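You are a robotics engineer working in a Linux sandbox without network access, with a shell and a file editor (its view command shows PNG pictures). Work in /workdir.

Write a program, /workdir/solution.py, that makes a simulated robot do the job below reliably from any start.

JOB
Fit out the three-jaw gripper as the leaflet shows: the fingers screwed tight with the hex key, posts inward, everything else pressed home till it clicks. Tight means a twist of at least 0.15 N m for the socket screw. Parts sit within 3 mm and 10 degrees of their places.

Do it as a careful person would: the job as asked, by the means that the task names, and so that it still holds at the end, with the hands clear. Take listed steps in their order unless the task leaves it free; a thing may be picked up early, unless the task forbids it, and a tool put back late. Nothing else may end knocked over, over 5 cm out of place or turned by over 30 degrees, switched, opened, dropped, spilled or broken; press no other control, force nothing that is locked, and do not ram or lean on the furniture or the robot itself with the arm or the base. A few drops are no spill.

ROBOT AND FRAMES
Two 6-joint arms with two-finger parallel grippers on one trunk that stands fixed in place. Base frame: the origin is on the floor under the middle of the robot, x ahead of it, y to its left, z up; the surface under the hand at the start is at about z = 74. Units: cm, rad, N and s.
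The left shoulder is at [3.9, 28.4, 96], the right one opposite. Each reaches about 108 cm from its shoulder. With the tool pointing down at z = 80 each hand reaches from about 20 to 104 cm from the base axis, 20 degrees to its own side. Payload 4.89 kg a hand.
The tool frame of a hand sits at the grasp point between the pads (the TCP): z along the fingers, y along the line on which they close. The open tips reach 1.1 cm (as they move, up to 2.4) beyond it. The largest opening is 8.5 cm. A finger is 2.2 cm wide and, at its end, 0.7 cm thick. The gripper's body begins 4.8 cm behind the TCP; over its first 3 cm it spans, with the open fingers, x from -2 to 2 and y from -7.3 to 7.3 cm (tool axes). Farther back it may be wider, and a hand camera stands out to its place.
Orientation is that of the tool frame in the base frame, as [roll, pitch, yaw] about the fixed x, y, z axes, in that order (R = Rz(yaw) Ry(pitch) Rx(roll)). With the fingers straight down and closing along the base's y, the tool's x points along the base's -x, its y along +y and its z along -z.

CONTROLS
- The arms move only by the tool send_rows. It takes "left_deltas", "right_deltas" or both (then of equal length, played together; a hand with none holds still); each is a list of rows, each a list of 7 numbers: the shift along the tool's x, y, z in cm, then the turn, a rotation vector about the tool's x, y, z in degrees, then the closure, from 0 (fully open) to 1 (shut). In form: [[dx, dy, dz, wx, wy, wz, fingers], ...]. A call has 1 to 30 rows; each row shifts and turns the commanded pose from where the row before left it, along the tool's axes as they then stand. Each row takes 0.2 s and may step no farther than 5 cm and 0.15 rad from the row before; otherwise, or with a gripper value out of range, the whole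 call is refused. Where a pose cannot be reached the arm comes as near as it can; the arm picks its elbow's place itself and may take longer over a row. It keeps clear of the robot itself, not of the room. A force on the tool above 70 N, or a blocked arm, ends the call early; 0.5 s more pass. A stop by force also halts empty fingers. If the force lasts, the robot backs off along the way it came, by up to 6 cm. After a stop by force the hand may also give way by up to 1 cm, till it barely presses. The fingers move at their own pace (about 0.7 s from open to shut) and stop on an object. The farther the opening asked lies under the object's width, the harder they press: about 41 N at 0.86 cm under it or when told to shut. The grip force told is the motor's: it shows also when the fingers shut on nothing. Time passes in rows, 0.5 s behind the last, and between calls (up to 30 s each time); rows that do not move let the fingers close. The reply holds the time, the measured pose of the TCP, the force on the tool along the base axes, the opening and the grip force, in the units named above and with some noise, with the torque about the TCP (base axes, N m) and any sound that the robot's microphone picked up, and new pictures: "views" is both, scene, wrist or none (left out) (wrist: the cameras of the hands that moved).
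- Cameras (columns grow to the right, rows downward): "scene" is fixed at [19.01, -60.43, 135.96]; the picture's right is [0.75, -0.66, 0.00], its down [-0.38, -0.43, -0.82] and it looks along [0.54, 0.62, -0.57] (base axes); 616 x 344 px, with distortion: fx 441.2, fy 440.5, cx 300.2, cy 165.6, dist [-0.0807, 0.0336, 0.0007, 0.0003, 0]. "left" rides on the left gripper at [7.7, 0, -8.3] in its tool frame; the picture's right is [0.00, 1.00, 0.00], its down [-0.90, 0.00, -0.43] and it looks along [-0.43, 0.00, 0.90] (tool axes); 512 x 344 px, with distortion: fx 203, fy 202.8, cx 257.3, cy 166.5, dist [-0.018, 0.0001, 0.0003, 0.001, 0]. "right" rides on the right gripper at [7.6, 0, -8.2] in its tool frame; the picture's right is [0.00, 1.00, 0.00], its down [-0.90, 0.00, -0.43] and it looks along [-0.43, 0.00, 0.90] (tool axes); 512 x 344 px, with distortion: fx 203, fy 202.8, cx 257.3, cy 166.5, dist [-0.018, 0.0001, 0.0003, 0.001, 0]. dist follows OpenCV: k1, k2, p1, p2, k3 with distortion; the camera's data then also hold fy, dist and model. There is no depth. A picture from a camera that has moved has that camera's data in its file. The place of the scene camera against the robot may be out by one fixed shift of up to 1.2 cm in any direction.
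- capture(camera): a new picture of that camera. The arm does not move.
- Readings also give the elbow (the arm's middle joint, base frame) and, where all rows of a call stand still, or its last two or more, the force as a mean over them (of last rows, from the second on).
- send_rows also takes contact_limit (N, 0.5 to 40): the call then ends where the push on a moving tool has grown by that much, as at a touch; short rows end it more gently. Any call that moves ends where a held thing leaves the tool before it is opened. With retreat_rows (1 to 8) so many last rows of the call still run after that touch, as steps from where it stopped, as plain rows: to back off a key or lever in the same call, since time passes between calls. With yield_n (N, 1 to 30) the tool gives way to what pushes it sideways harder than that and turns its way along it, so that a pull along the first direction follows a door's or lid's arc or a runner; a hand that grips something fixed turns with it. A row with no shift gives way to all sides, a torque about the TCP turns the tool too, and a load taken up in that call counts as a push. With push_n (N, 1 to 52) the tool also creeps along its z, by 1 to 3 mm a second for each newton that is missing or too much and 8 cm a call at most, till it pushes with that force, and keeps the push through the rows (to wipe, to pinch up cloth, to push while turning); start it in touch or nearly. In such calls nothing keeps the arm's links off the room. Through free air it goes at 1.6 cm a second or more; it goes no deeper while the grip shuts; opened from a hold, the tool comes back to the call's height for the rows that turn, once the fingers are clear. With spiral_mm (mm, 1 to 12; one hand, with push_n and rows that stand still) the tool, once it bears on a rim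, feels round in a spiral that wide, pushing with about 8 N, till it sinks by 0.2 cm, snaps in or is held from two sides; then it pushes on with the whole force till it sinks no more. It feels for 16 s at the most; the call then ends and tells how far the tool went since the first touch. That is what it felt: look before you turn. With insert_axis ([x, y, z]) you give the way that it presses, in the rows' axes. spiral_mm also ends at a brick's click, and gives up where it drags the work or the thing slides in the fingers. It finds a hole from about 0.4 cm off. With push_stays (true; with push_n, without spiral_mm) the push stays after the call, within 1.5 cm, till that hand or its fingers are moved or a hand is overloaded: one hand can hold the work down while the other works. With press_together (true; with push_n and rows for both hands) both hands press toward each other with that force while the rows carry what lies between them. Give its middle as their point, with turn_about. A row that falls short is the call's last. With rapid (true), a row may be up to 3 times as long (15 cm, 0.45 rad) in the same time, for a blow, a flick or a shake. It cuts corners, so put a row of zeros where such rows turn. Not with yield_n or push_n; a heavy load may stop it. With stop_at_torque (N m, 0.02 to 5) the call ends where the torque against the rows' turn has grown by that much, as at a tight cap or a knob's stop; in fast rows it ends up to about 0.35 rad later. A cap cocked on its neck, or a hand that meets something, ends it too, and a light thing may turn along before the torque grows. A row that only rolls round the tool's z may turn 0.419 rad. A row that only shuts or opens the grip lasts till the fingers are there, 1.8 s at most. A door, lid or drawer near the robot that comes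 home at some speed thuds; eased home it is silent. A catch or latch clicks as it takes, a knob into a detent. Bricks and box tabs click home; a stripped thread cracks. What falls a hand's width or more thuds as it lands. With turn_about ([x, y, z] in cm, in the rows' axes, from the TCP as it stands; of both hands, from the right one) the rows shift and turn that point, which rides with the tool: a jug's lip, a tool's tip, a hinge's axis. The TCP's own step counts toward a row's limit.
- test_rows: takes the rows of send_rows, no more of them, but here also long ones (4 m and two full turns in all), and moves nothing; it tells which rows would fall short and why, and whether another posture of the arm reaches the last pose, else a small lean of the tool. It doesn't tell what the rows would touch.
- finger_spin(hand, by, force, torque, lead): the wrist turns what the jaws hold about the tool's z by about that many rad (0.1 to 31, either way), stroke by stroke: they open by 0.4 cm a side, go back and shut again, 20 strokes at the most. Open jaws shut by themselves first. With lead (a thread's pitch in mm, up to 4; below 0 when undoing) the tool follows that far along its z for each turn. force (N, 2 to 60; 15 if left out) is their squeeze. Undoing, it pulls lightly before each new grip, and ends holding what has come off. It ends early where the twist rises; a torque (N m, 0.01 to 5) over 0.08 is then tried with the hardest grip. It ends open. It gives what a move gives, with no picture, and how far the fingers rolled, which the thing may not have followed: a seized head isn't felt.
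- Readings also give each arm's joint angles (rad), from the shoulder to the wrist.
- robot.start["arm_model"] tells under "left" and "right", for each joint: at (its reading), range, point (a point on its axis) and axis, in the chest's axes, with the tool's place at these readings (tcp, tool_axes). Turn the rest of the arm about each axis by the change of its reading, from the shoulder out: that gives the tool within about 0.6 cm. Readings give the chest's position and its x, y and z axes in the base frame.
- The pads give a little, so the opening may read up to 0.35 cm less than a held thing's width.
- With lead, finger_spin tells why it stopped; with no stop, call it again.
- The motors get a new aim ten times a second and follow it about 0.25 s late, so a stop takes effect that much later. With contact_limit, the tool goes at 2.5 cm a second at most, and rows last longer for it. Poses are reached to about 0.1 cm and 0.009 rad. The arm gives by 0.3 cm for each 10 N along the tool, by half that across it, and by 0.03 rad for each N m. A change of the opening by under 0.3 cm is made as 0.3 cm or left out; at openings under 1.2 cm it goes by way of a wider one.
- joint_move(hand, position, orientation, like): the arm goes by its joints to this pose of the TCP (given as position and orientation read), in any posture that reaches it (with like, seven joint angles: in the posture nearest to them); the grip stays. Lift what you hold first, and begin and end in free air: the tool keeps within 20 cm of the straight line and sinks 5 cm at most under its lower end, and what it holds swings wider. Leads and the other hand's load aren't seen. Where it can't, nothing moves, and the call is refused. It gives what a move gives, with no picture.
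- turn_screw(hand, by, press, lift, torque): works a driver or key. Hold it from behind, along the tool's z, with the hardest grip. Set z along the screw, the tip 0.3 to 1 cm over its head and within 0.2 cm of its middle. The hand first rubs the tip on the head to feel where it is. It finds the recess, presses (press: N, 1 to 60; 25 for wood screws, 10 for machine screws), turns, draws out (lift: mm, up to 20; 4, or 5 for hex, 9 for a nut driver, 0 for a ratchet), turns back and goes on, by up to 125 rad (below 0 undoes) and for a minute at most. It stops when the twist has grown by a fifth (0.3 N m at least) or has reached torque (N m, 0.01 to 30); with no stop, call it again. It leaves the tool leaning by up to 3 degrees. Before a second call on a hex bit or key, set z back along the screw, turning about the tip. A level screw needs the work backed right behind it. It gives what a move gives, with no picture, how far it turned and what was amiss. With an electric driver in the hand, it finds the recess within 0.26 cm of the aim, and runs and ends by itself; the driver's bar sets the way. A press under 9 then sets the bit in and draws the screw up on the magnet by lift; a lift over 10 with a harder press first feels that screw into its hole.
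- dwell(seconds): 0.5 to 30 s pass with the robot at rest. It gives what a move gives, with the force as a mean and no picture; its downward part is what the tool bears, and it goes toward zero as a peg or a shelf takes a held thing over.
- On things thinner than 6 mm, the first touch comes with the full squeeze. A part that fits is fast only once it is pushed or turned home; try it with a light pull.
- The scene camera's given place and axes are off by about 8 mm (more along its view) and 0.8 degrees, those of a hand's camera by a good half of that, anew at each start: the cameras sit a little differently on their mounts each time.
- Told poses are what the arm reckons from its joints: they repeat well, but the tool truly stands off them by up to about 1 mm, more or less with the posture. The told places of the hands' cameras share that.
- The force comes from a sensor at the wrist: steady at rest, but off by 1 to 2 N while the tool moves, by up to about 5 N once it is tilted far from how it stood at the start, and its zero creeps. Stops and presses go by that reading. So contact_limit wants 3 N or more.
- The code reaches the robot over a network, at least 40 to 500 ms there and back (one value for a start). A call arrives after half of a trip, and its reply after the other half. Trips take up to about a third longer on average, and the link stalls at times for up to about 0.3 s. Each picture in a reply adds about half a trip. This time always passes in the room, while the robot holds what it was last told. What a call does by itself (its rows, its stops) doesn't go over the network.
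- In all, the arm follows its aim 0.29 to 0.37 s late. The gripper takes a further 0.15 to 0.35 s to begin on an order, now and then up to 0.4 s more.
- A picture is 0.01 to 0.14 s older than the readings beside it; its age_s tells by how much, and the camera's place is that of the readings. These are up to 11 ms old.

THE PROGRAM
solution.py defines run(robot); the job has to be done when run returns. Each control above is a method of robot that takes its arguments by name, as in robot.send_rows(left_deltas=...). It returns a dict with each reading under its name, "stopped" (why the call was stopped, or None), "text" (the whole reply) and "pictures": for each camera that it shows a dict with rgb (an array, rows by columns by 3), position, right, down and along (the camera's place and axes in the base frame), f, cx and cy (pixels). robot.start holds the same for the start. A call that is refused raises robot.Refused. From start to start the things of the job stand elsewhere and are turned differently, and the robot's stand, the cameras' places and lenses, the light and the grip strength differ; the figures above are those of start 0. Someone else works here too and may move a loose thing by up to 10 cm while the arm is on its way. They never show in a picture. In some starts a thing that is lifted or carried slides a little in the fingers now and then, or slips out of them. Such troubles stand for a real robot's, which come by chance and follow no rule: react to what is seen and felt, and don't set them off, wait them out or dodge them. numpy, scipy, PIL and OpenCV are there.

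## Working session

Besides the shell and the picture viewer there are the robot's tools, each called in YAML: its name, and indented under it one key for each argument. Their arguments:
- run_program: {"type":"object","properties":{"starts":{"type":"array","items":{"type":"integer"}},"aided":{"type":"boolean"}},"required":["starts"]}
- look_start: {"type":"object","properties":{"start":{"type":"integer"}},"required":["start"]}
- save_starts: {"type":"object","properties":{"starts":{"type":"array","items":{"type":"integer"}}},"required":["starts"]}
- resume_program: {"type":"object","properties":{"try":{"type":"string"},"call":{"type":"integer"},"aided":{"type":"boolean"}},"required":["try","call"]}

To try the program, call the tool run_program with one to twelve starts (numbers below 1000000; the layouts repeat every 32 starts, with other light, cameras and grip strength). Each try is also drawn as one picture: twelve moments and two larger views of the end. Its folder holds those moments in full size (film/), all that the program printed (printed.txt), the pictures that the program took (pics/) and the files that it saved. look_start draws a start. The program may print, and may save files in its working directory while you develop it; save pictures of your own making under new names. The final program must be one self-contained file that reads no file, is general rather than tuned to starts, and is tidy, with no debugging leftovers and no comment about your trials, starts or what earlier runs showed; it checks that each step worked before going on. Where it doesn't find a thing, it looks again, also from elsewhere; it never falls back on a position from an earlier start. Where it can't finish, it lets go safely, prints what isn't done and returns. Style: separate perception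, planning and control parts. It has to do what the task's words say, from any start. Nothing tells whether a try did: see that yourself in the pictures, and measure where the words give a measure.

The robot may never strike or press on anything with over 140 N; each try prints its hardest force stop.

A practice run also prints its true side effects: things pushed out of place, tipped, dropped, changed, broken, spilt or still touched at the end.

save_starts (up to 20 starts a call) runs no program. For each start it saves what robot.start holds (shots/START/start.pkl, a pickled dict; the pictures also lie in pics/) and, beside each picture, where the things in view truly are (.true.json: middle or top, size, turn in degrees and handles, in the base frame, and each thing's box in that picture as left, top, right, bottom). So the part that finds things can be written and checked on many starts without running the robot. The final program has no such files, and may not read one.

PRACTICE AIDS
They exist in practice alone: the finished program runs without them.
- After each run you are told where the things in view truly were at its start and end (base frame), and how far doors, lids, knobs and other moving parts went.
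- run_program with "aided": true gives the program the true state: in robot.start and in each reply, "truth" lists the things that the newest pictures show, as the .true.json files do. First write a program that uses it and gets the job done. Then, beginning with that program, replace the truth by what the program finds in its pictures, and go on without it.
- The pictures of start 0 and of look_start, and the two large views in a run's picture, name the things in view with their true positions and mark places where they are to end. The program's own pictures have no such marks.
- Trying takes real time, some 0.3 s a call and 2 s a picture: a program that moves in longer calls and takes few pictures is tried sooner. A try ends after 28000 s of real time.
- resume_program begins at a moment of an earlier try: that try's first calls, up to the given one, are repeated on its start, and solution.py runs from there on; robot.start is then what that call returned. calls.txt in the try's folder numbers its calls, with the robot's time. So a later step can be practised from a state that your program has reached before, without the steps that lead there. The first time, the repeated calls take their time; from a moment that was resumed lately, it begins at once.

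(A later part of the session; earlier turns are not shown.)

```bash
cd /workdir; sed -n 341,700p src/b_see.py
```

```text
    def loose(self, kind):
        """The loose parts of a kind, the plainest first."""
        return sorted((part for part in self.parts if part.kind is kind), key=lambda part: -part.quality)

    def wanting(self):
        """How many of each kind are neither mounted nor seen beyond doubt."""
        known = [part.kind for part in self.mounted + [part for part in self.parts if part.certain]]
        return {LOOSE_KEY: int(KEY not in known and LOOSE_KEY not in known),
                **{kind: len(places) - known.count(kind) for kind, places in PLACES.items()}}

    def near_fixture(self, point, margin=2.0):
        return clearance(FIXTURE, self.frame.local(point)) < margin

    def room(self):
        """The table, the wall at its left, the stores behind, and the leaflet."""
        return [*placed([box(self.front, 80, self.right, self.left, -10, 0),
                         box(-90, 80, self.left + 1.5, self.left + 20, -10, 150),
                         box(self.back, 80, self.right, self.left, 0, 13),
                         box(self.back + 13, 80, self.right, self.left, 0, 60)], self.frame),
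                *self.leaflet]

    def obstacles(self, but=None):
        things = [part for part in self.mounted + self.parts if part is not but]
        return [*self.room(), *placed(FIXTURE, self.frame), self.key.solids[-1], *(s for t in things for s in t.solids)]


def smooth_over(image, weight, sigma):
    """A blur that draws only on the weighted pixels."""
    size = image.shape[1::-1]
    stack = cv2.resize(np.dstack([image * weight[..., None], weight]).astype(np.float32), None,
                       fx=0.25, fy=0.25, interpolation=cv2.INTER_AREA)
    stack = cv2.GaussianBlur(stack, (0, 0), sigma / 4) + 0.01 * cv2.GaussianBlur(stack, (0, 0), sigma)
    stack = cv2.resize(stack, size)
    return stack[..., :-1] / (stack[..., -1:] + 1e-6)


def ramp(value, none, full):
    return np.clip((value - none) / (full - none), 0, 1)


class Look:
    """A view turned into maps of how much each pixel looks like each material, NaN where it cannot tell."""

    def __init__(self, view, bench):
        self.view, frame = view, bench.fixtures[view.hand]
        colour = view.colour(0.6)
        ground = frame.local(view.ground())
        scale = view.focal[0] / (view.camera.p[2] - TABLE)
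        low = placed([PLATE, *TRAYS], frame)
        lids = [solid.face(UP) for solid in low]
        on_table = ((ground[..., 0] > bench.front + 0.7) & (ground[..., 0] < bench.back - 3)
                    & (ground[..., 1] > bench.right + 1.5) & (ground[..., 1] < bench.left - 1.5))
        self.clear = ~view.own_hand() & ~view.cover(bench.leaflet, 2)
        mounted = [solid for part in bench.mounted for solid in part.solids]
        free = self.clear & on_table & ~view.cover(placed([*TOWER, NOOK], frame) + mounted, 2)
        table = free & ~view.cover(low, 2)
        usual = table_colour(colour, table)
        if bench.aloft:
            free = self.clear & view.cover(placed(TOWER, frame), 4) & ~view.cover(mounted, 2)
            lids, table = [BODY_LID.placed(frame)], np.zeros_like(table)
            bare = plate = free & view.cover(lids) & ~view.cover(placed(CROWN + TOP_BOLTS, frame), 1)
        else:
            plate = free & view.cover(lids, 2) & ~view.cover(placed(SOCKETS + TRAY_HOLES, frame), 1)
            plate &= ~ndimage.binary_dilation(view.cover(low) & ~view.cover(lids))
            bare = plate & ~view.cover(placed(BOLTS, frame), 1)

        off = np.abs(colour - usual)
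        plain = table & (off[..., 1] < 0.16) & (off[..., 2] < 0.06)
        for _ in range(2):
            base = smooth_over(colour, plain, 2.2 * scale)
            off = np.abs(colour - base)
            plain = table & (off[..., 0] < 0.3) & (off[..., 1] < 0.09) & (off[..., 2] < 0.05)
        light, warmth, green = np.moveaxis(colour - np.where(table[..., None], base, usual), -1, 0)
        dark = np.maximum(ramp(light, -0.5, -1.3), ramp(warmth, -0.06, -0.22) * ramp(light, 0.2, -0.2))
        pale = ramp(warmth, -0.04, -0.3) * ramp(light, -0.7, -0.35)
        if bare.sum() > 50:
            shade = self.plate_shade(colour[..., 0], bare & view.cover(lids), bench, scale)
            dark = np.where(plate, ramp(shade, -0.03, -0.6), dark)
            pale = np.where(plate, ramp(shade, 0.15, 0.7) * ramp(warmth, -0.12, -0.25), pale)
        tinted = np.maximum(ramp(warmth, -0.6, -0.9), ramp(np.abs(green), 0.1, 0.2))
        yellow = ramp(green, 0.1, 0.5)
        self.maps = {name: np.where(where, value, np.nan).astype(np.float32) for name, value, where in (
            ("black", dark * (1 - ramp(warmth, 0.15, 0.4)) * (1 - tinted), table | plate),
            ("steel", pale * (1 - tinted), table | bare),
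            ("grey", ramp(warmth, -0.1, -0.35), table),
            ("blue", ramp(warmth, -0.45, -1.1), free),
            ("red", ramp(green, -0.05, -0.35), free),
            ("amber", ramp(warmth, 0.08, 0.6) * ramp(green, 0.0, 0.05), free),
            ("yellow", yellow * ramp(green - 0.3 * warmth, -0.02, 0.05), self.clear))}

    def plate_shade(self, light, plate, bench, scale):
        """Brightness against a bare dark surface, which darkens toward what rises from it."""
        height, walls = (BODY_TOP, CROWN) if bench.aloft else (PLATE_TOP, TOWER[:2])
        points = bench.frame.local(self.view.on_plane(np.argwhere(plate)[:, ::-1], TABLE + height))
        shadow = np.zeros_like(light)
        shadow[plate] = np.exp(-np.maximum(clearance(walls, points), 0) / 1.2)
        plain, depth = plate, 0.0
        for _ in range(4):
            smooth = smooth_over(np.dstack([light, shadow]), plain, 2 * scale)
            a, b = light - smooth[..., 0], shadow - smooth[..., 1]
            depth = np.clip((a * b)[plain].sum() / ((b * b)[plain].sum() + 1), -1.5, 0)
            shade = a - depth * b
            plain = plate & (np.abs(shade) < max(0.12, np.quantile(np.abs(shade[plate]), 0.7)))
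        return shade

    def hide(self, part):
        """Takes a part that is accounted for out of the maps."""
        covered = self.view.cover(part.solids, 2)
        for image in self.maps.values():
            image[covered] = np.nan


@cache
def appearance(kind, posture):
    """The pieces to draw. Of steel only upper faces and lying rods are pale; the rest mirrors the table."""
    pieces = []
    for solid, material in kind.pieces:
        top = solid.face(attitude(posture)[2]) if material == "steel" else None
        level = solid.pose.p[2]
        pieces += [(solid, None, level), (top, material, level)] if top else [(solid, material, level)]
    return pieces


class Outline:
    """Scores poses of a part in one look, by how much more of its materials lies inside its outline than around it."""
    RIM = 0.45

    def __init__(self, look, kind, posture, near):
        self.look, self.camera = look, look.view.camera
        solids, materials, self.levels = zip(*appearance(kind, posture))
        corners = [solid.corners() for solid in solids]
        self.corners, self.splits = np.vstack(corners), np.cumsum([len(c) for c in corners])[:-1]
        names = sorted(set(filter(None, materials)))
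        self.labels = [names.index(material) + 2 if material else 0 for material in materials]
        self.per_cm = look.view.focal[0] / max(self.camera.local(near)[2], 3)
        self.fine = int(np.clip(round(28 / self.per_cm), 1, 2 if kind is LOOSE_KEY else 4))
        self.per_cm *= self.fine

        reach = norm(self.corners).max() + (5 if kind is LOOSE_KEY else 2)
        pixels = look.view.project(near + reach * unit(np.array(list(itertools.product((-1, 0, 1), repeat=3)))))
        size = look.view.shape[::-1]
        self.low = np.clip(np.floor(pixels.min(0)), 0, vec(*size) - 4).astype(int)
        high = np.clip(np.ceil(pixels.max(0)), self.low + 4, size).astype(int)
        maps = {name: look.maps[name][self.low[1]:high[1], self.low[0]:high[0]] for name in names}
        around = np.max([m for name, m in maps.items() if name != "black" or len(maps) == 1], axis=0)
        self.layers = [cv2.resize(np.dstack([np.nan_to_num(m), np.isfinite(m)]).astype(np.float32), None,
                                  fx=self.fine, fy=self.fine) for m in (around, *maps.values())]

    def measure(self, pose):
        """The score and the area that was seen, both in square cm."""
        pixels = (self.look.view.project(pose @ self.corners, self.camera) - self.low + 0.5) * self.fine - 0.5
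        rim = max(1, round(self.RIM * self.per_cm))
        size = vec(*self.layers[0].shape[1::-1])
        low = np.clip(pixels.min(0) - rim - 1, 0, size - 1).astype(int)
        high = np.clip(pixels.max(0) + rim + 2, low + 1, size).astype(int)
        hulls = [cv2.convexHull(h) for h in np.split(np.round((pixels - low) * 16).astype(np.int32), self.splits)]
        image = np.zeros((high - low)[::-1], np.uint8)
        cv2.polylines(image, hulls, True, 1, 2 * rim, shift=4)
        for i in np.argsort(-np.abs(vec(*self.levels) - pose.local(self.camera.p)[2]), kind="stable"):
            cv2.fillConvexPoly(image, hulls[i], self.labels[i], shift=4)
        sums = []
        for label, layer in enumerate(self.layers, 1):
            mask = (image == label).view(np.uint8)
            mean = cv2.mean(layer[low[1]:high[1], low[0]:high[0]], mask)[:2]
            sums.append(vec(*mean) * cv2.countNonZero(mask) / self.per_cm ** 2)
        around, (evidence, area) = sums[0], np.sum(sums[1:], axis=0)
        return evidence - area * (0.2 + (around[0] + 0.15) / (around[1] + 0.3)), area


def rate(part, looks):
    """A part's score over these looks; sets its quality."""
    outlines = [Outline(look, part.kind, part.posture, part.pose @ part.kind.centre()) for look in looks]
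    score, area = np.sum([outline.measure(part.pose) for outline in outlines] + [(0, 1 + 4 * part.aloft)], axis=0)
    part.quality = score / area
    return score


def climb(score, start, steps, rounds):
    """Maximises a score by steps along each axis that are halved when none helps."""
    best, top = np.array(start, float), score(np.array(start, float))
    for halving in range(rounds):
        for _ in range(8):
            before = top
            for move in np.diag(steps) / 2 ** halving:
                for sign in (1, -1):
                    value = score(best + sign * move)
                    if value > top:
                        best, top = best + sign * move, value
                        break
            if top == before:
                break
    return best, top


@cache
def underside(kind, posture):
    """Places along a part in this posture, how far it reaches below its middle there, and where it balances."""
    R = attitude(posture)
    points = np.vstack([solid.skin(0.1) for solid in kind.solids]) @ R.T
    points = points[np.argsort(points[:, 2])]
    lowest = points[np.unique(np.round(points[:, 0] / 0.15), return_index=True)[1]]
    return lowest[:, 0], -lowest[:, 2], (R @ kind.centre())[0]


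def resting(kind, posture, bench, x, y, yaw, lift=0.0, tilt=0.0):
    """The pose in which a part comes to rest there; a tipped part's head points along yaw."""
    if posture == UPRIGHT:
        above = KEY_HEIGHT if kind is KEY else kind.half_length
        return Pose([x, y, bench.floor(vec(x, y, 0)) + above + lift], turn(UP, yaw))
    along, below, balance = underside(kind, posture)
    props = bench.floor(vec(x, y, 0) + along[:, None] * towards(yaw)) + below
    slopes = np.linspace(-0.7, 0.7, 71)
    heights = (props - slopes[:, None] * along).max(1)
    i = np.argmin(heights + slopes * balance)
    tilt += np.degrees(np.arctan(slopes[i]))
    return Pose([x, y, heights[i] + lift], turn(UP, yaw) @ attitude((posture[0] - tilt, posture[1])))


def fit_posture(kind, posture, near, level, looks, bench):
    """The pose that fits the best of the looks best, for a part in one posture with this level of it near a point."""
    def start_at(yaw):
        return [*(near - level * turn(UP, yaw) @ attitude(posture)[:, 2])[:2], yaw]

    guess = resting(kind, posture, bench, *start_at(0))
    outlines = [Outline(look, kind, posture, vec(*near[:2], (guess @ kind.centre())[2])) for look in looks]
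    worth = np.array([o.measure(guess)[1] * sharpness(o.camera.p - guess.p) for o in outlines])
    outlines = [outlines[i] for i in np.argsort(-worth)[:6] if worth[i] > 0.1 * worth.max()]
    may_lean = posture[0] == 90 and bench.near_fixture(near, 3)
    tower = placed(TOWER[:2], bench.frame)
    spine = np.linspace(0.6 if kind is SCREW else -1, 1, 5)[:, None] * UP * kind.half_length  # a shank may slip under

    def score(state, count=6):
        pose = resting(kind, posture, bench, *state)
        value = sum(o.measure(pose)[0] for o in outlines[:count])
        if may_lean:
            value -= 10 * max(0, 0.25 - clearance(tower, pose @ spine).min())
        return value

    def rough(state):
        return score(state, 3)

    yaws = [0] if kind.is_round and posture[0] != 90 else range(0, 360, 20)
    states = [climb(rough, start, [0.4, 0.4, 12], 3)[0] for start in sorted(map(start_at, yaws), key=rough)[-2:]]
    if len(yaws) > 1:
        states.append(climb(rough, max(states, key=score) + vec(0, 0, 180), [0.4, 0.4, 12], 3)[0])
    state = climb(score, max(states, key=score), [0.12, 0.12, 3], 3)[0]
    if may_lean and len(outlines) > 2:
        state = climb(lambda s: score(s) - 0.1 * len(outlines) * (abs(s[3]) + abs(s[4]) / 40),
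                      [*state, 0, 0], [0.16, 0.16, 4, 0.2, 8], 3)[0]
    return Part(kind, resting(kind, posture, bench, *state), 0.0, posture, [o.look for o in outlines], bench.aloft)


def likelihood(part):
    """A weight for a part's posture. The key's handle looks alike in all of them, so there the shaft decides."""
    if part.kind is LOOSE_KEY:
        views, images = [look.view for look in part.looks], [look.maps["black"] for look in part.looks]
        return 0.6 + plan_view(views, images, part.pose @ np.linspace(KEY_TIP, UP, 12))[0].mean()
    return 1.0 if part.usable else 0.91 if part.kind is PAD else 0.95


def fit_part(kind, near, level, looks, bench):
    """The part of this kind near a point, in its usual posture unless several looks show another."""
    postures = kind.postures if bench.disturbed and len(looks) > 1 else kind.postures[:1]
    fits = [fit_posture(kind, posture, near, level, looks, bench) for posture in postures]
    looks = [look for look in looks if any(look in fit.looks for fit in fits)]
    return max(fits, key=lambda fit: rate(fit, looks) * likelihood(fit))


def find_bore(pad):
    """Puts a pad the right way round, by the dark middle that its open end shows."""
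    reversed_ = 0.0
    for look, end in itertools.product(pad.looks, (1, -1)):
        z = end * PAD.half_length
        ray = look.view.camera.p - pad.pose @ (z * UP)
        red = np.where(look.clear, look.view.rgb[..., 0] + 4, np.nan)
        rim, middle = (sample(red, look.view.project(pad.pose @ ring(r, z, 12)), np.nan).mean() for r in (0.7, 0.2))
        facing = max(end * unit(ray) @ pad.axis - 0.2, 0) * sharpness(ray)
        reversed_ += end * facing * np.nan_to_num(np.log(rim / middle) - 0.15)
    if reversed_ > 0:
        pad.reverse()


def spots(material, height, looks, bench, count):
    """The places where the looks together show most of a material."""
    xs, ys = np.arange(bench.front, bench.back, 0.25), np.arange(bench.right, bench.left, 0.25)
    points = bench.frame @ grid(xs, ys).reshape(len(xs), len(ys), 3)
    points[..., 2] = bench.floor(points) + height
    seen, weight = plan_view([look.view for look in looks], [look.maps[material] for look in looks], points)
    seen = ndimage.gaussian_filter(seen * weight / (weight + 0.15), 2.2)
    found = []
    while len(found) < count and seen.max() > 0.06:
        peak = points[np.unravel_index(seen.argmax(), seen.shape)]
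        blob = (norm(points - peak) < 3) & (seen > 0.5 * seen.max())
        pieces = ndimage.label(blob)[0]
        blob = pieces == pieces.flat[seen.argmax()]
        found.append(np.average(points[blob], axis=0, weights=seen[blob]))
        seen[ndimage.binary_dilation(blob, iterations=3)] = 0
    return found


def find_parts(looks, bench, wanted):
    """Finds up to the wanted number of each kind, the plainest kinds first; each find hides its pixels."""
    parts = []
    for material, heights in (("yellow", {KEY: 10, LOOSE_KEY: 1.5}), ("grey", {HOLDER: 4}), ("blue", {BLUE: 0.9}),
                              ("red", {RED: 0.9}), ("amber", {PAD: 1.2, PUSHER: 1.2}), ("steel", {FINGER: 1.3}),
                              ("steel", {PIN: 0.6}), ("black", {SCREW: 0.55})):
        count = sum(wanted.get(kind, 0) for kind in heights) + 4
        fits = [fit_part(kind, near, kind.centre(material)[2], looks, bench) for kind, height in heights.items()
                if wanted.get(kind) for near in spots(material, height, looks, bench, count)]
        for part in sorted(fits, key=lambda part: -part.quality * likelihood(part)):
            rate(part, part.looks)
            if part.plain and sum(p.kind is part.kind for p in parts) < wanted[part.kind]:
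                parts.append(part)
                if part.kind is PAD and bench.disturbed:
                    find_bore(part)
                for look in looks:
                    look.hide(part)
    return parts


def find_key_tip(view, length):
    """The tip of the held key in the tool frame, given how far it reaches; None if it does not show.

    Against the bare table the shaft is a dark stub beyond the handle."""
    xs, ys = np.arange(-1.5, 2.2, 0.02), np.arange(-1.6, 1.6, 0.02)
    red = sample(view.rgb[..., 0], view.project(view.tool @ grid(xs, ys, length).reshape(len(xs), len(ys), 3)))
    dark = np.clip(1 - red / np.median(red[xs > 1.5]), 0, 1)
    depth = ndimage.gaussian_filter(dark, 3)[:, np.abs(ys) < 0.8].max(1)
    if depth.max() < 0.45:
        return None
    end = np.flatnonzero(depth > depth.max() / 2)[-1]
    across = np.maximum(dark[max(end - 25, 0):end - 5].mean(0) - 0.25, 0)
    return vec(xs[end] - 0.2, np.average(ys, weights=across + 1e-6), length)
```

```bash
cd /workdir; cat src/c_plan.py
```

```text
# ======================================================================
# Planning
# ======================================================================

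TRAVEL = 94.0           # the height at which an empty hand passes over everything
KEY_TRAVEL = 99.0       # the same with the key in it
PARK = {"left": Pose([50, 35, 102], tool()), "right": Pose([48, -46, 102], tool())}


def first(choices):
    return next(filter(None, choices), None)


def free_yaw(hand, position):
    """The tool's yaw at which the wrist is in the middle of its roll."""
    reach = position[:2] - vec(6, 42 * SIDE[hand])
    return heading(reach) + SIDE[hand] * np.degrees(np.arcsin(13.6 / max(norm(reach), 20)))


def lean_and_yaw(hand, pose):
    """A pose's orientation as a lean from the vertical and a yaw within the wrist's roll."""
    lean, middle = swing(-UP, pose.R[:, 2]), free_yaw(hand, pose.p)
    return lean, middle + wrap(heading(-turn(-lean) @ pose.R[:, 0]) - middle)


def poses_between(hand, start, end, step):
    """Poses a row apart; the yaw goes the way round that the wrist can follow."""
    a, b = (np.r_[pose.p, *lean_and_yaw(hand, pose)] for pose in (start, end))
    d = b - a
    only_rolls = norm(d[:3]) < 0.1 and norm(d[3:6]) < 0.3
    turning = norm(d[3:6]) + abs(d[6])
    count = max(1, int(np.ceil(max(norm(d[:3]) / step, turning / (22 if only_rolls else 8.4)) - 1e-6)))
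    states = [a + d * (i + 1) / count for i in range(count)]
    return [Pose(s[:3], turn(s[3:6]) @ tool(s[6])) for s in states]


def rows_along(hand, path, step):
    rows, last = [], path[0]
    for start, end in zip(path, path[1:]):
        for pose in poses_between(hand, start, end, step):
            change = last.inverse() @ pose
            row = np.r_[change.p, turn_vector(change.R)]
            if abs(row[5]) > 8.5:
                row[:5] = 0
            rows.append(row)
            last = last @ Pose(row[:3], turn(row[3:]))
    return rows


class Arm:
    """One arm's kinematics; angles count from those at which the robot describes it."""

    def __init__(self, model, chest):
        used = [i for i, axis in enumerate(model["axis"]) if any(axis)]
        self.points = chest @ np.array(model["point"])[used]
        self.axes = np.array(model["axis"])[used] @ chest.R.T
        self.limits = np.degrees(np.array(model["range"]) - np.array(model["at"])[:, None])[used]
        self.tool = chest @ Pose(model["tcp"], np.array(model["tool_axes"]).T)

    def forward(self, angles):
        frame, points, axes = Pose(), [], []
        for point, axis, R in zip(self.points, self.axes, turn(self.axes * angles[:, None])):
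            points.append(frame @ point)
            axes.append(frame.R @ axis)
            frame = frame @ Pose(point - R @ point, R)
        return frame @ self.tool, np.array(points), np.array(axes)

    def spine(self, goal):
        """Points along the arm from the elbow to the hand with the tool at a pose; None if that is out of reach."""
        angles = np.zeros(6)
        for _ in range(30):
            pose, points, axes = self.forward(angles)
            z = pose.R[:, 2]
            error = np.r_[goal.p - pose.p, 30 * np.cross(z, goal.R[:, 2])]
            if norm(error) < 0.05:
                break
            jacobian = np.c_[np.cross(axes, pose.p - points), 30 * (axes - np.outer(axes @ z, z))].T
            step = np.degrees(np.linalg.solve(jacobian.T @ jacobian + 4 * np.eye(6), jacobian.T @ error))
            angles = np.clip(angles + step / max(1, np.abs(step).max() / 25), *(self.limits + vec(10, -10)).T)
        else:
            return None
        if norm((points[3] - points[0])[:2]) < 15.5 or min(points[5, 0], goal.p[0]) < 23:
            return None
        middle = self.limits[5].mean()
        if abs(wrap(turn_vector(goal.R @ pose.R.T) @ axes[5] - middle)) > self.limits[5, 1] - middle - 15:
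            return None
        return np.vstack([np.linspace(a, b, 6) for a, b in zip(points[2:], points[3:])])


@cache
def hand_points(gap):
    """Points on the fingers and points on the rest of the hand."""
    solids = hand_solids(gap)
    return np.vstack([s.skin(0.5) for s in solids[:4]]), np.vstack([s.skin(1.2) for s in solids[4:]])


@dataclass
class Grip:
    hand: str
    part: Part
    pose: Pose
    width: float
    opening: float
    ready: bool             # whether the part can go on to its place from this grip, or has to be laid down first

    @property
    def held(self):
        """The part's pose in the tool frame."""
        return self.pose.inverse() @ self.part.pose

    @property
    def hover(self):
        return self.pose.ahead(-8)


def stands_out(kind):
    """How much of a lying part's head is left free for the second hand."""
    return {PIN: 1.3, SCREW: 1.45, LOOSE_KEY: 3.2}.get(kind, 1.7)


def held_by_head(kind):
    """A lying part's pose in the hand that has taken it over."""
    depth = {PIN: 1.0, SCREW: 0.95, LOOSE_KEY: 2.7}.get(kind, 1.4)
    return Pose([0, 0, tip_reach(2) - depth + kind.half_length], DOWN)


def width_across(kind, z):
    """A part's width under fingers that close across its axis at z."""
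    return 2 * float(kind.radius(z + np.linspace(-0.9, 0.9, 7)).max())


def ways_to_hold(part, ready):
    """Each as: the point between the pads, the closing direction, the width, how far the tips may pass, a cost."""
    kind, centre, (along, across, axis) = part.kind, part.pose.p, part.pose.R.T
    if kind is KEY:
        return [(centre + 4.2 * axis, across, 1.9, 2.5, 0)]
    if kind is FINGER:
        bar = centre - 1.6 * axis
        if part.usable:
            return [(bar + x * along, across, 2.0, 0.5, abs(x)) for x in (0, 0.8)] + [(bar, along, 5.2, 0.5, 4)]
        ways = ((bar, along, 5.2), (bar + along, across, 2.0), (bar + along, axis, 1.15))
        return [(point, way, width, 0.8, 0) for point, way, width in ways if abs(way[2]) < 0.5]
    if abs(axis[2]) > 0.9:
        return [(centre + 0.2 * UP, towards(yaw), width_across(kind, 0), 0.75, 0) for yaw in range(0, 180, 20)]
    across = unit(np.cross(UP, axis))
    deepest = float(kind.radius(kind.half_length)) - 0.12
    if ready:
        z = kind.half_length - stands_out(kind) - 1.1
        return [(centre + z * axis, across, width_across(kind, z), min(deepest, 0.4) if kind is SCREW else deepest, 0)]
    end = kind.half_length - 0.15
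    crosswise = [*itertools.product((0, 0.8, -0.8), (0, 20, -20, 40, -40)), (end, 0), (-end, 0)]
    return [(centre + z * axis, turn(UP, skew) @ across, width_across(kind, z), deepest,
             2 * abs(z) + abs(skew) * (1 + abs(z)) / 12) for z, skew in crosswise] + [
        (centre, turn(UP, skew) @ axis, 2 * kind.half_length, deepest, 2 + abs(skew) / 8)
        for skew in (0, 12, -12) if kind.is_round]


LAY_ANGLES = np.array(list(itertools.product(range(-60, 33, 4), range(-32, 33, 4))))
LAY_LEANS = np.array([tool(0, pitch, roll) for pitch, roll in LAY_ANGLES])


def lean_to_lay(kind, held_turn):
    """The tool's lean that brings a held part nearest to its posture of use, and how far off that leaves it."""
    off = kind.tipped(LAY_LEANS[:, 2] @ held_turn)
    best = np.argmin(off + 0.2 * np.abs(LAY_ANGLES).sum(1))
    return LAY_LEANS[best], off[best]


def stances(hand, part, ready):
    """Every way worth trying for the fingers to stand round a part, the cheapest first.

    Each as: a cost, the pose of the point midway between the fingertips, the width, how far the tips may pass."""
    kind = part.kind
    rolls = (0,) if ready and not kind.lies else (0, 8, -8, 16, -16) + (() if ready else (26, -26))
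    pitches, sides = ((0,), (0,)) if ready else ((0, 12, -12, 24, -24, 36, -36, 48, -48), (0, 0.7, -0.7))
    leans = [(abs(roll) / 8 + abs(pitch) / 15, turn(X, roll) @ turn(Y, pitch)) for roll in rolls for pitch in pitches]
    bearable = 15 + max(0, kind.tipped(part.pose.R[2]) - 90)
    found = []
    for (point, way, width, deepest, cost), sign in itertools.product(ways_to_hold(part, ready), (1, -1)):
        y = sign * way
        square = part.axis if ready and kind.lies and kind is not SCREW else y
        z = unit(square * square[2] - UP)
        level = np.c_[np.cross(y, z), y, z]
        cost += abs(wrap(heading(-level[:, 0]) - free_yaw(hand, point))) / 200
        for dearer, lean in leans:
            pose = Pose(point, level @ lean)
            if not part.usable:
                dearer += max(0, lean_to_lay(kind, pose.R.T @ part.pose.R)[1] - bearable) / 5
            found += [(cost + dearer + abs(x), pose @ Pose(-x * X), width, deepest) for x in sides]
    return sorted(found, key=lambda stance: stance[0])


NUDGE = 3.5             # how far a hemmed-in part is pushed
NUDGE_STANCES = list(itertools.product((0, 90, 180, 270), (0, 12, -12, 24, -24, 36, -36), (0, 20, -20),
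                                       (0, 0.5, -0.5, 1, -1, 1.3, -1.3)))      # yaw, pitch, roll, offset to the side


class Terrain:
    """How high things stand over the table, with a margin above and around them."""
    CORNER, CELL, SIZE = vec(0, -90), 0.5, 360

    def __init__(self, solids):
        skin = np.vstack([solid.skin(max(0.7, solid.half.max() / 30)) for solid in solids])
        tops = np.full((self.SIZE, self.SIZE), TABLE + 1.2)
        np.maximum.at(tops, self.cells(skin), skin[:, 2])
        self.tops = ndimage.maximum_filter(tops, 7) + 1.5

    def cells(self, points):
        return tuple(np.clip((points[:, :2] - self.CORNER) / self.CELL, 0, self.SIZE - 1).astype(int).T)

    def lack(self, points):
        """How far these points would have to rise to be clear of it."""
        return (self.tops[self.cells(points)] - points[:, 2]).max()


def load_points(gap, kind=None, held=None):
    """Points on the hand and on what it holds, in the tool frame."""
    load = [solid.skin(0.7) for solid in placed(kind.solids, held)] if kind else []
    return np.vstack([*hand_points(round(gap, 1)), *load])


class Planner:
    """Chooses grips, places and poses that the arms reach with room to spare."""

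    def __init__(self, bench, start):
        chest = Pose(start["chest position"], np.array(start["chest axes"]).T)
        self.bench, self.failed = bench, []
        self.arms = {hand: Arm(start["arm_model"][hand], chest) for hand in SIDE}
        self.parked = {hand: np.vstack([self.arms[hand].spine(PARK[hand]), PARK[hand].p]) for hand in SIDE}

    def reaches(self, hand, *poses):
        tall = [rod(7, 0, 12.6).placed(self.bench.frame), *self.bench.key.solids]
        for pose in poses:
            spine = self.arms[hand].spine(pose)
            if spine is None or clearance(self.bench.room(), spine).min() < 7 or clearance(tall, spine[:-3]).min() < 6:
                return False
            if norm(spine[:, None] - self.parked[OTHER[hand]]).min() < 20:
                return False
        return True

    def nearby(self, point, but=None):
        """The obstacles that a hand at this point could meet, the nearest first."""
        solids = [(s.distance(point), s) for s in self.bench.obstacles(but)]
        return [s for distance, s in sorted(solids, key=lambda pair: pair[0]) if distance < 28]

    @staticmethod
    def has_room(pose, gap, obstacles, margin):
        """Whether the hand stays clear, even if it is off to any side by the margin."""
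        fingers, rest = hand_points(round(gap, 1))
        fingers, rest = ((pose @ fingers)[:, None] + ring(margin, 0, 4)), pose @ rest
        for solid in obstacles:
            distance = solid.distance(pose.p)
            if distance < 4 + gap / 2 and solid.distance(fingers).min() < 0.05:
                return False
            if distance < 20 and solid.distance(rest).min() < min(0.4 + 1.5 * margin, 0.1 + 4 * margin):
                return False
        return True

    def has_failed(self, pose):
        return any(norm(pose.p - other.p) < 0.7 and abs(pose.R[:, 1] @ other.R[:, 1]) > 0.98 for other in self.failed)

    def find_grip(self, hand, part, ready, accept=lambda grip: True):
        """The best grip on a part: upright, deep and wide open, as far as its surroundings allow."""
        if ready and not part.usable or not 22 < norm(part.pose.p[:2] - self.arms[hand].points[0, :2]) < 95:
            return None
        obstacles = self.nearby(part.pose.p, part)
        body = np.vstack([s.skin(0.5) for s in placed(part.kind.solids, part.pose)])
        sunk = min(clearance(obstacles, body).min(), 0)
        allowances = [(1.6, 0.32, 0), (1.0, 0.2, 1.5), (0.6, 0.12, 6)]     # spare opening, margin, cost
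        allowances += [] if ready else [(1.6, 0.03, 9), (0.6, 0.03, 14)]
        best, least = None, np.inf
        for cost, tips, width, deepest in stances(hand, part, ready):
            if cost >= least:
                break
            local = tips.local(body)
            between = local[np.abs(local[:, 0]) < 1.15, 1]
            tips, span = tips @ Pose(Y * (between.max() + between.min()) / 2), np.ptp(between)
            depths = [*zip(np.linspace(deepest, min(deepest, 0.3), 3), (0, 1, 2))] + ([] if ready else [(0.12, 6)])
            grips = [(shallow + tight, margin,
                      Grip(hand, part, tips.ahead(depth - tip_reach(width)), width, min(span + spare, FULL_GAP), ready))
                     for depth, shallow in depths for spare, margin, tight in allowances]
            _, margin, easiest = grips[-1]
            if not (self.has_room(easiest.pose, easiest.opening, obstacles, margin) and accept(easiest)
                    and self.reaches(hand, easiest.pose, easiest.hover.at_height(TRAVEL))):
                continue
            for dearer, margin, grip in sorted(grips, key=lambda choice: choice[0]):
                way_out = [grip.pose.ahead(-2), grip.pose.ahead(-5), grip.hover, grip.hover.shifted(4 * UP)]
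                if (cost + dearer < least and not self.has_failed(grip.pose)
                        and self.has_room(grip.pose, width, obstacles, 0)
                        and all(self.has_room(pose, grip.opening, obstacles, margin) for pose in [grip.pose, *way_out])
                        and all(clearance(obstacles, body + pose.p - grip.pose.p).min() > sunk for pose in way_out)):
                    best, least = grip, cost + dearer
        return best

    def find_nudge(self, part):
        """A stroke of the shut fingertips that pushes a hemmed-in part to where it has more room.

        Gives the hand and the poses at which the stroke begins and ends."""
        bench, obstacles, centre = self.bench.level_of(part), self.nearby(part.pose.p, part), part.pose.p
        body = np.vstack([solid.skin(0.3) for solid in placed(part.kind.solids, part.pose)])
        walls = [solid for solid in obstacles if solid.corners()[:, 2].max() > body[:, 2].min() + 0.45]
        tips, steps, choices = np.vstack([s.corners() for s in hand_solids(0)[:4]]), np.arange(-5, 0, 0.25), []
        for course in range(0, 360, 15):
            room = clearance(walls, body + np.linspace(0, NUDGE, 7)[:, None, None] * towards(course)).min(1)
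            if room.min() > room[0] - 0.15 and room[-1] > room[0] + 0.5:
                choices += [(abs(side) + (abs(pitch) + abs(roll)) / 15 + (yaw % 180) / 90 - 2 * min(room[-1], 2),
                             towards(course), tool(course + 90 + yaw, pitch, roll), side)
                            for yaw, pitch, roll, side in NUDGE_STANCES]
        for _, way, R, side in sorted(choices, key=lambda choice: choice[0]):
            points = tips @ R.T
            level = Pose(centre + side * np.cross(UP, way) - tip_reach(0) * R[:, 2], R)
            floor = bench.floor(level.p + points + np.arange(-2, NUDGE)[:, None, None] * way).max()
            level = level.at_height(floor + 0.12 - points[:, 2].min())
            apart = clearance(hand_solids(0)[:4], level.local(body - steps[:, None, None] * way)).min(1)
            if apart[0] < 0.4 or apart.min() > -0.15:
                continue
            start = level.shifted(steps[np.argmax(apart < 0.4) - 1] * way)
            stroke = [start.shifted(distance * way) for distance in np.linspace(0, NUDGE + 0.5, 5)]
            poses = stroke + [pose.ahead(-back) for pose in (start, stroke[-1]) for back in (2, 5, 8)]
            if not self.has_failed(start) and all(self.has_room(pose, 0, obstacles, 0.12) for pose in poses):
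                for hand in self.hands_for(part):
                    if all(self.reaches(hand, pose, pose.ahead(-8).at_height(TRAVEL)) for pose in stroke[::4]):
                        return hand, start, stroke[-1]
        return None

    def lift_off(self, grip, points):
        """The nearest pose back along a grip at which the hand and its part are clear of everything."""
        terrain = Terrain(self.bench.obstacles())
        poses = [grip.pose.ahead(-distance) for distance in np.arange(3, 8.0)]
        return first(pose for pose in poses if terrain.lack(pose @ points) <= 0) or grip.hover

    def low_way(self, hand, start, goal, points):
        """A path to above the goal, close over the table and what stands on it, so that a fall does little harm."""
        terrain, poses, heights = Terrain(self.bench.obstacles()), [start, *poses_between(hand, start, goal, 3)], []
        for pose in poses:
            spine = self.arms[hand].spine(pose)
            arm = [] if spine is None else (spine[:, None] + ring(4.5, -5, 6))
            heights.append(pose.p[2] + terrain.lack(np.vstack([pose @ points, *arm])))
        heights = np.minimum(ndimage.maximum_filter1d(heights, 3), KEY_TRAVEL)
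        heights[[0, -1]] = np.maximum(heights[[0, -1]], [start.p[2], goal.p[2]])
        path = [pose.at_height(z) for pose, z in zip(poses, ndimage.grey_closing(heights, 5))]
        return [path[0], *path]

    def mount_pose(self, hand, kind, held, place, gap):
        """The tool pose that puts a held part at its place on the fixture; round parts may turn as they like."""
        home = self.bench.fixtures[hand] @ place
        obstacles = self.nearby(home.p)
        poses = [home @ Pose(R=turn(UP, yaw)) @ held.inverse() for yaw in range(0, 360, 15 if kind.is_round else 360)]
        poses.sort(key=lambda pose: abs(lean_and_yaw(hand, pose)[1] - free_yaw(hand, pose.p)))
        if not self.reaches(hand, poses[0], poses[0].at_height(TRAVEL)):
            return None
        for margin, pose in itertools.product((0.6, 0.3, 0.1), poses[:16]):
            if self.has_room(pose, gap, obstacles, margin):
                return pose
        return None

    def holder_pose(self, hand, held):
        """The tool pose that stands the held key in its holder, turned as it was if the arm can."""
        poses = [self.bench.key.pose @ Pose(R=turn(UP, yaw)) @ held.inverse() for yaw in (0, 180)]
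        return first(pose for pose in poses if self.reaches(hand, pose, pose.at_height(TRAVEL)))

    def ready_grip(self, hand, part, place):
        """A grip from which the part can go on to its place: in the same hand, or a lying part in the other."""
        kind = part.kind
        if not kind.lies:
            return self.find_grip(hand, part, True,
                                  lambda g: self.mount_pose(hand, kind, g.held, place, g.width + 1) is not None)
        taker, held = OTHER[hand], held_by_head(kind)
        goal = self.holder_pose(taker, held) if kind is LOOSE_KEY else self.mount_pose(taker, kind, held, place, 3)
        return goal and self.find_grip(hand, part, True)

    def any_grip(self, part):
        return first(self.find_grip(hand, part, False) for hand in self.hands_for(part))

    @staticmethod
    def hands_for(part):
        return sorted(SIDE, key=lambda hand: -SIDE[hand] * part.pose.p[1])

    def open_spots(self, hand):
        """Places on bare table where both hands can get at a thing, the roomiest first."""
        bench = self.bench
        spots = bench.frame @ grid(np.arange(bench.front + 7, 8, 1.5), np.arange(-30, 30.1, 1.5))
        spots = spots[spots[:, 0] > 32]
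        unlucky = [Solid(pose.at_height(TABLE), [0.1] * 3) for pose in self.failed]
        room = np.minimum(clearance(bench.obstacles()[1:] + unlucky, spots + UP), 7)
        return spots[np.argsort(0.08 * np.abs(spots[:, 1] - 6 * SIDE[hand]) - room)[:40]]

    def lay_down_pose(self, hand, kind, held, gap):
        """A tool pose that puts a held part on open table, as near to its posture of use as may be.

        After a grip has failed, another spot and another turn are chosen."""
        lean, _ = lean_to_lay(kind, held.R)
        yaws = np.roll([0, 45, 90, -45, 135, -90], -len(self.failed))
        for spot, yaw in itertools.product(self.open_spots(hand), yaws):
            turned = Pose(R=turn(UP, free_yaw(hand, spot) + yaw * SIDE[hand]) @ lean)
            points = turned @ load_points(gap, kind, held)
            pose = turned.shifted(spot - vec(*(turned @ held.p)[:2], points[:, 2].min()))
            obstacles, way_out = self.nearby(spot), [pose.shifted(0.5 * UP), pose.ahead(-6)]
            if (clearance(obstacles, points + pose.p + UP).min() > 0.8 and self.reaches(hand, *way_out)
                    and all(self.has_room(step, gap, obstacles, 0.6) for step in way_out)):
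                return pose
        raise Failed(f"there is no room to lay the {kind.name} down")

    def meeting(self, giver, kind, held):
        """The poses of both hands, leaning toward each other, at which one takes the part's head from the other.

        They meet as low as there is room for, and well inside the table's edge."""
        taker, head, bench = OTHER[giver], kind.half_length * UP, self.bench
        taking = Pose(R=turn(X, -45 * SIDE[taker]) @ tool())
        R = min((turn(X, -45 * SIDE[giver]) @ tool(yaw) for yaw in (90, -90)),
                key=lambda R: R @ held.R[:, 2] @ taking.R[:, 2])
        giving = Pose(R=turn(swing(R @ held.R[:, 2], -taking.R[:, 2])) @ R)
        giving, taking = (pose.shifted(-(pose @ own @ head)) for pose, own in
                          ((giving, held), (taking, held_by_head(kind))))
        empty = [pose.ahead(-back) @ load_points(3.5) for pose in (giving, taking) for back in (0, 5, 10)]
        points = np.vstack([giving @ load_points(3.5, kind, held), *empty])
        terrain = Terrain(bench.obstacles())
        spots = grid(np.maximum(bench.frame.p[0] + np.arange(-18, -10, 1.5), 35), np.arange(-12, 12.1, 2))
        spots[:, 2] = [terrain.lack(points + spot) for spot in spots]
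        inside = bench.frame.local(spots)[:, 0] - bench.front
        for spot in spots[np.argsort(spots[:, 2] + 0.1 * np.abs(spots[:, 1]) - 0.4 * inside)]:
            poses = giving.shifted(spot), taking.shifted(spot)
            if all(self.reaches(hand, pose, pose.ahead(-10)) for hand, pose in zip((giver, taker), poses)):
                return poses
        raise Failed(f"there is no room to hand the {kind.name} over")

    def turns_screw(self, hand, place):
        """Whether a hand can work the key over a screw."""
        above = Pose(self.bench.frame @ place.p, tool(free_yaw(hand, self.bench.frame @ place.p)))
        return self.reaches(hand, above.at_height(KEY_TRAVEL), above.at_height(KEY_TRAVEL - 6))

    def gauge_pose(self, hand, length):
        """A tool pose at which the held key's tip stands on open table."""
        for spot in self.open_spots(hand):
            pose = Pose(spot + length * UP, tool(free_yaw(hand, spot)))
            if self.has_room(pose, 2, self.nearby(spot), 0.6) and self.reaches(hand, pose):
                return pose
        raise Failed("there is no room to gauge the key")

    def key_grip(self, key, place):
        """A grip on the key by a hand that can turn this screw, and as many of the others as may be."""
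        hands = sorted(self.hands_for(key), key=lambda hand: -sum(self.turns_screw(hand, p) for p in PLACES[SCREW]))
        return first(self.find_grip(hand, key, True) for hand in hands if self.turns_screw(hand, place))

    def stays_in_reach(self, part):
        """Whether a part could still be taken when all that comes before it is mounted."""
        bench, kinds = self.bench, list(PLACES)
        mounted, parts = bench.mounted, bench.parts
        bench.mounted = [Part(kind, bench.frame @ place) for kind in kinds[:kinds.index(part.kind) + 1]
                         for place in PLACES[kind]]
        bench.parts = []
        grips = [self.find_grip(hand, part, True) for hand in SIDE]
        bench.mounted, bench.parts = mounted, parts
        return any(grips)
```

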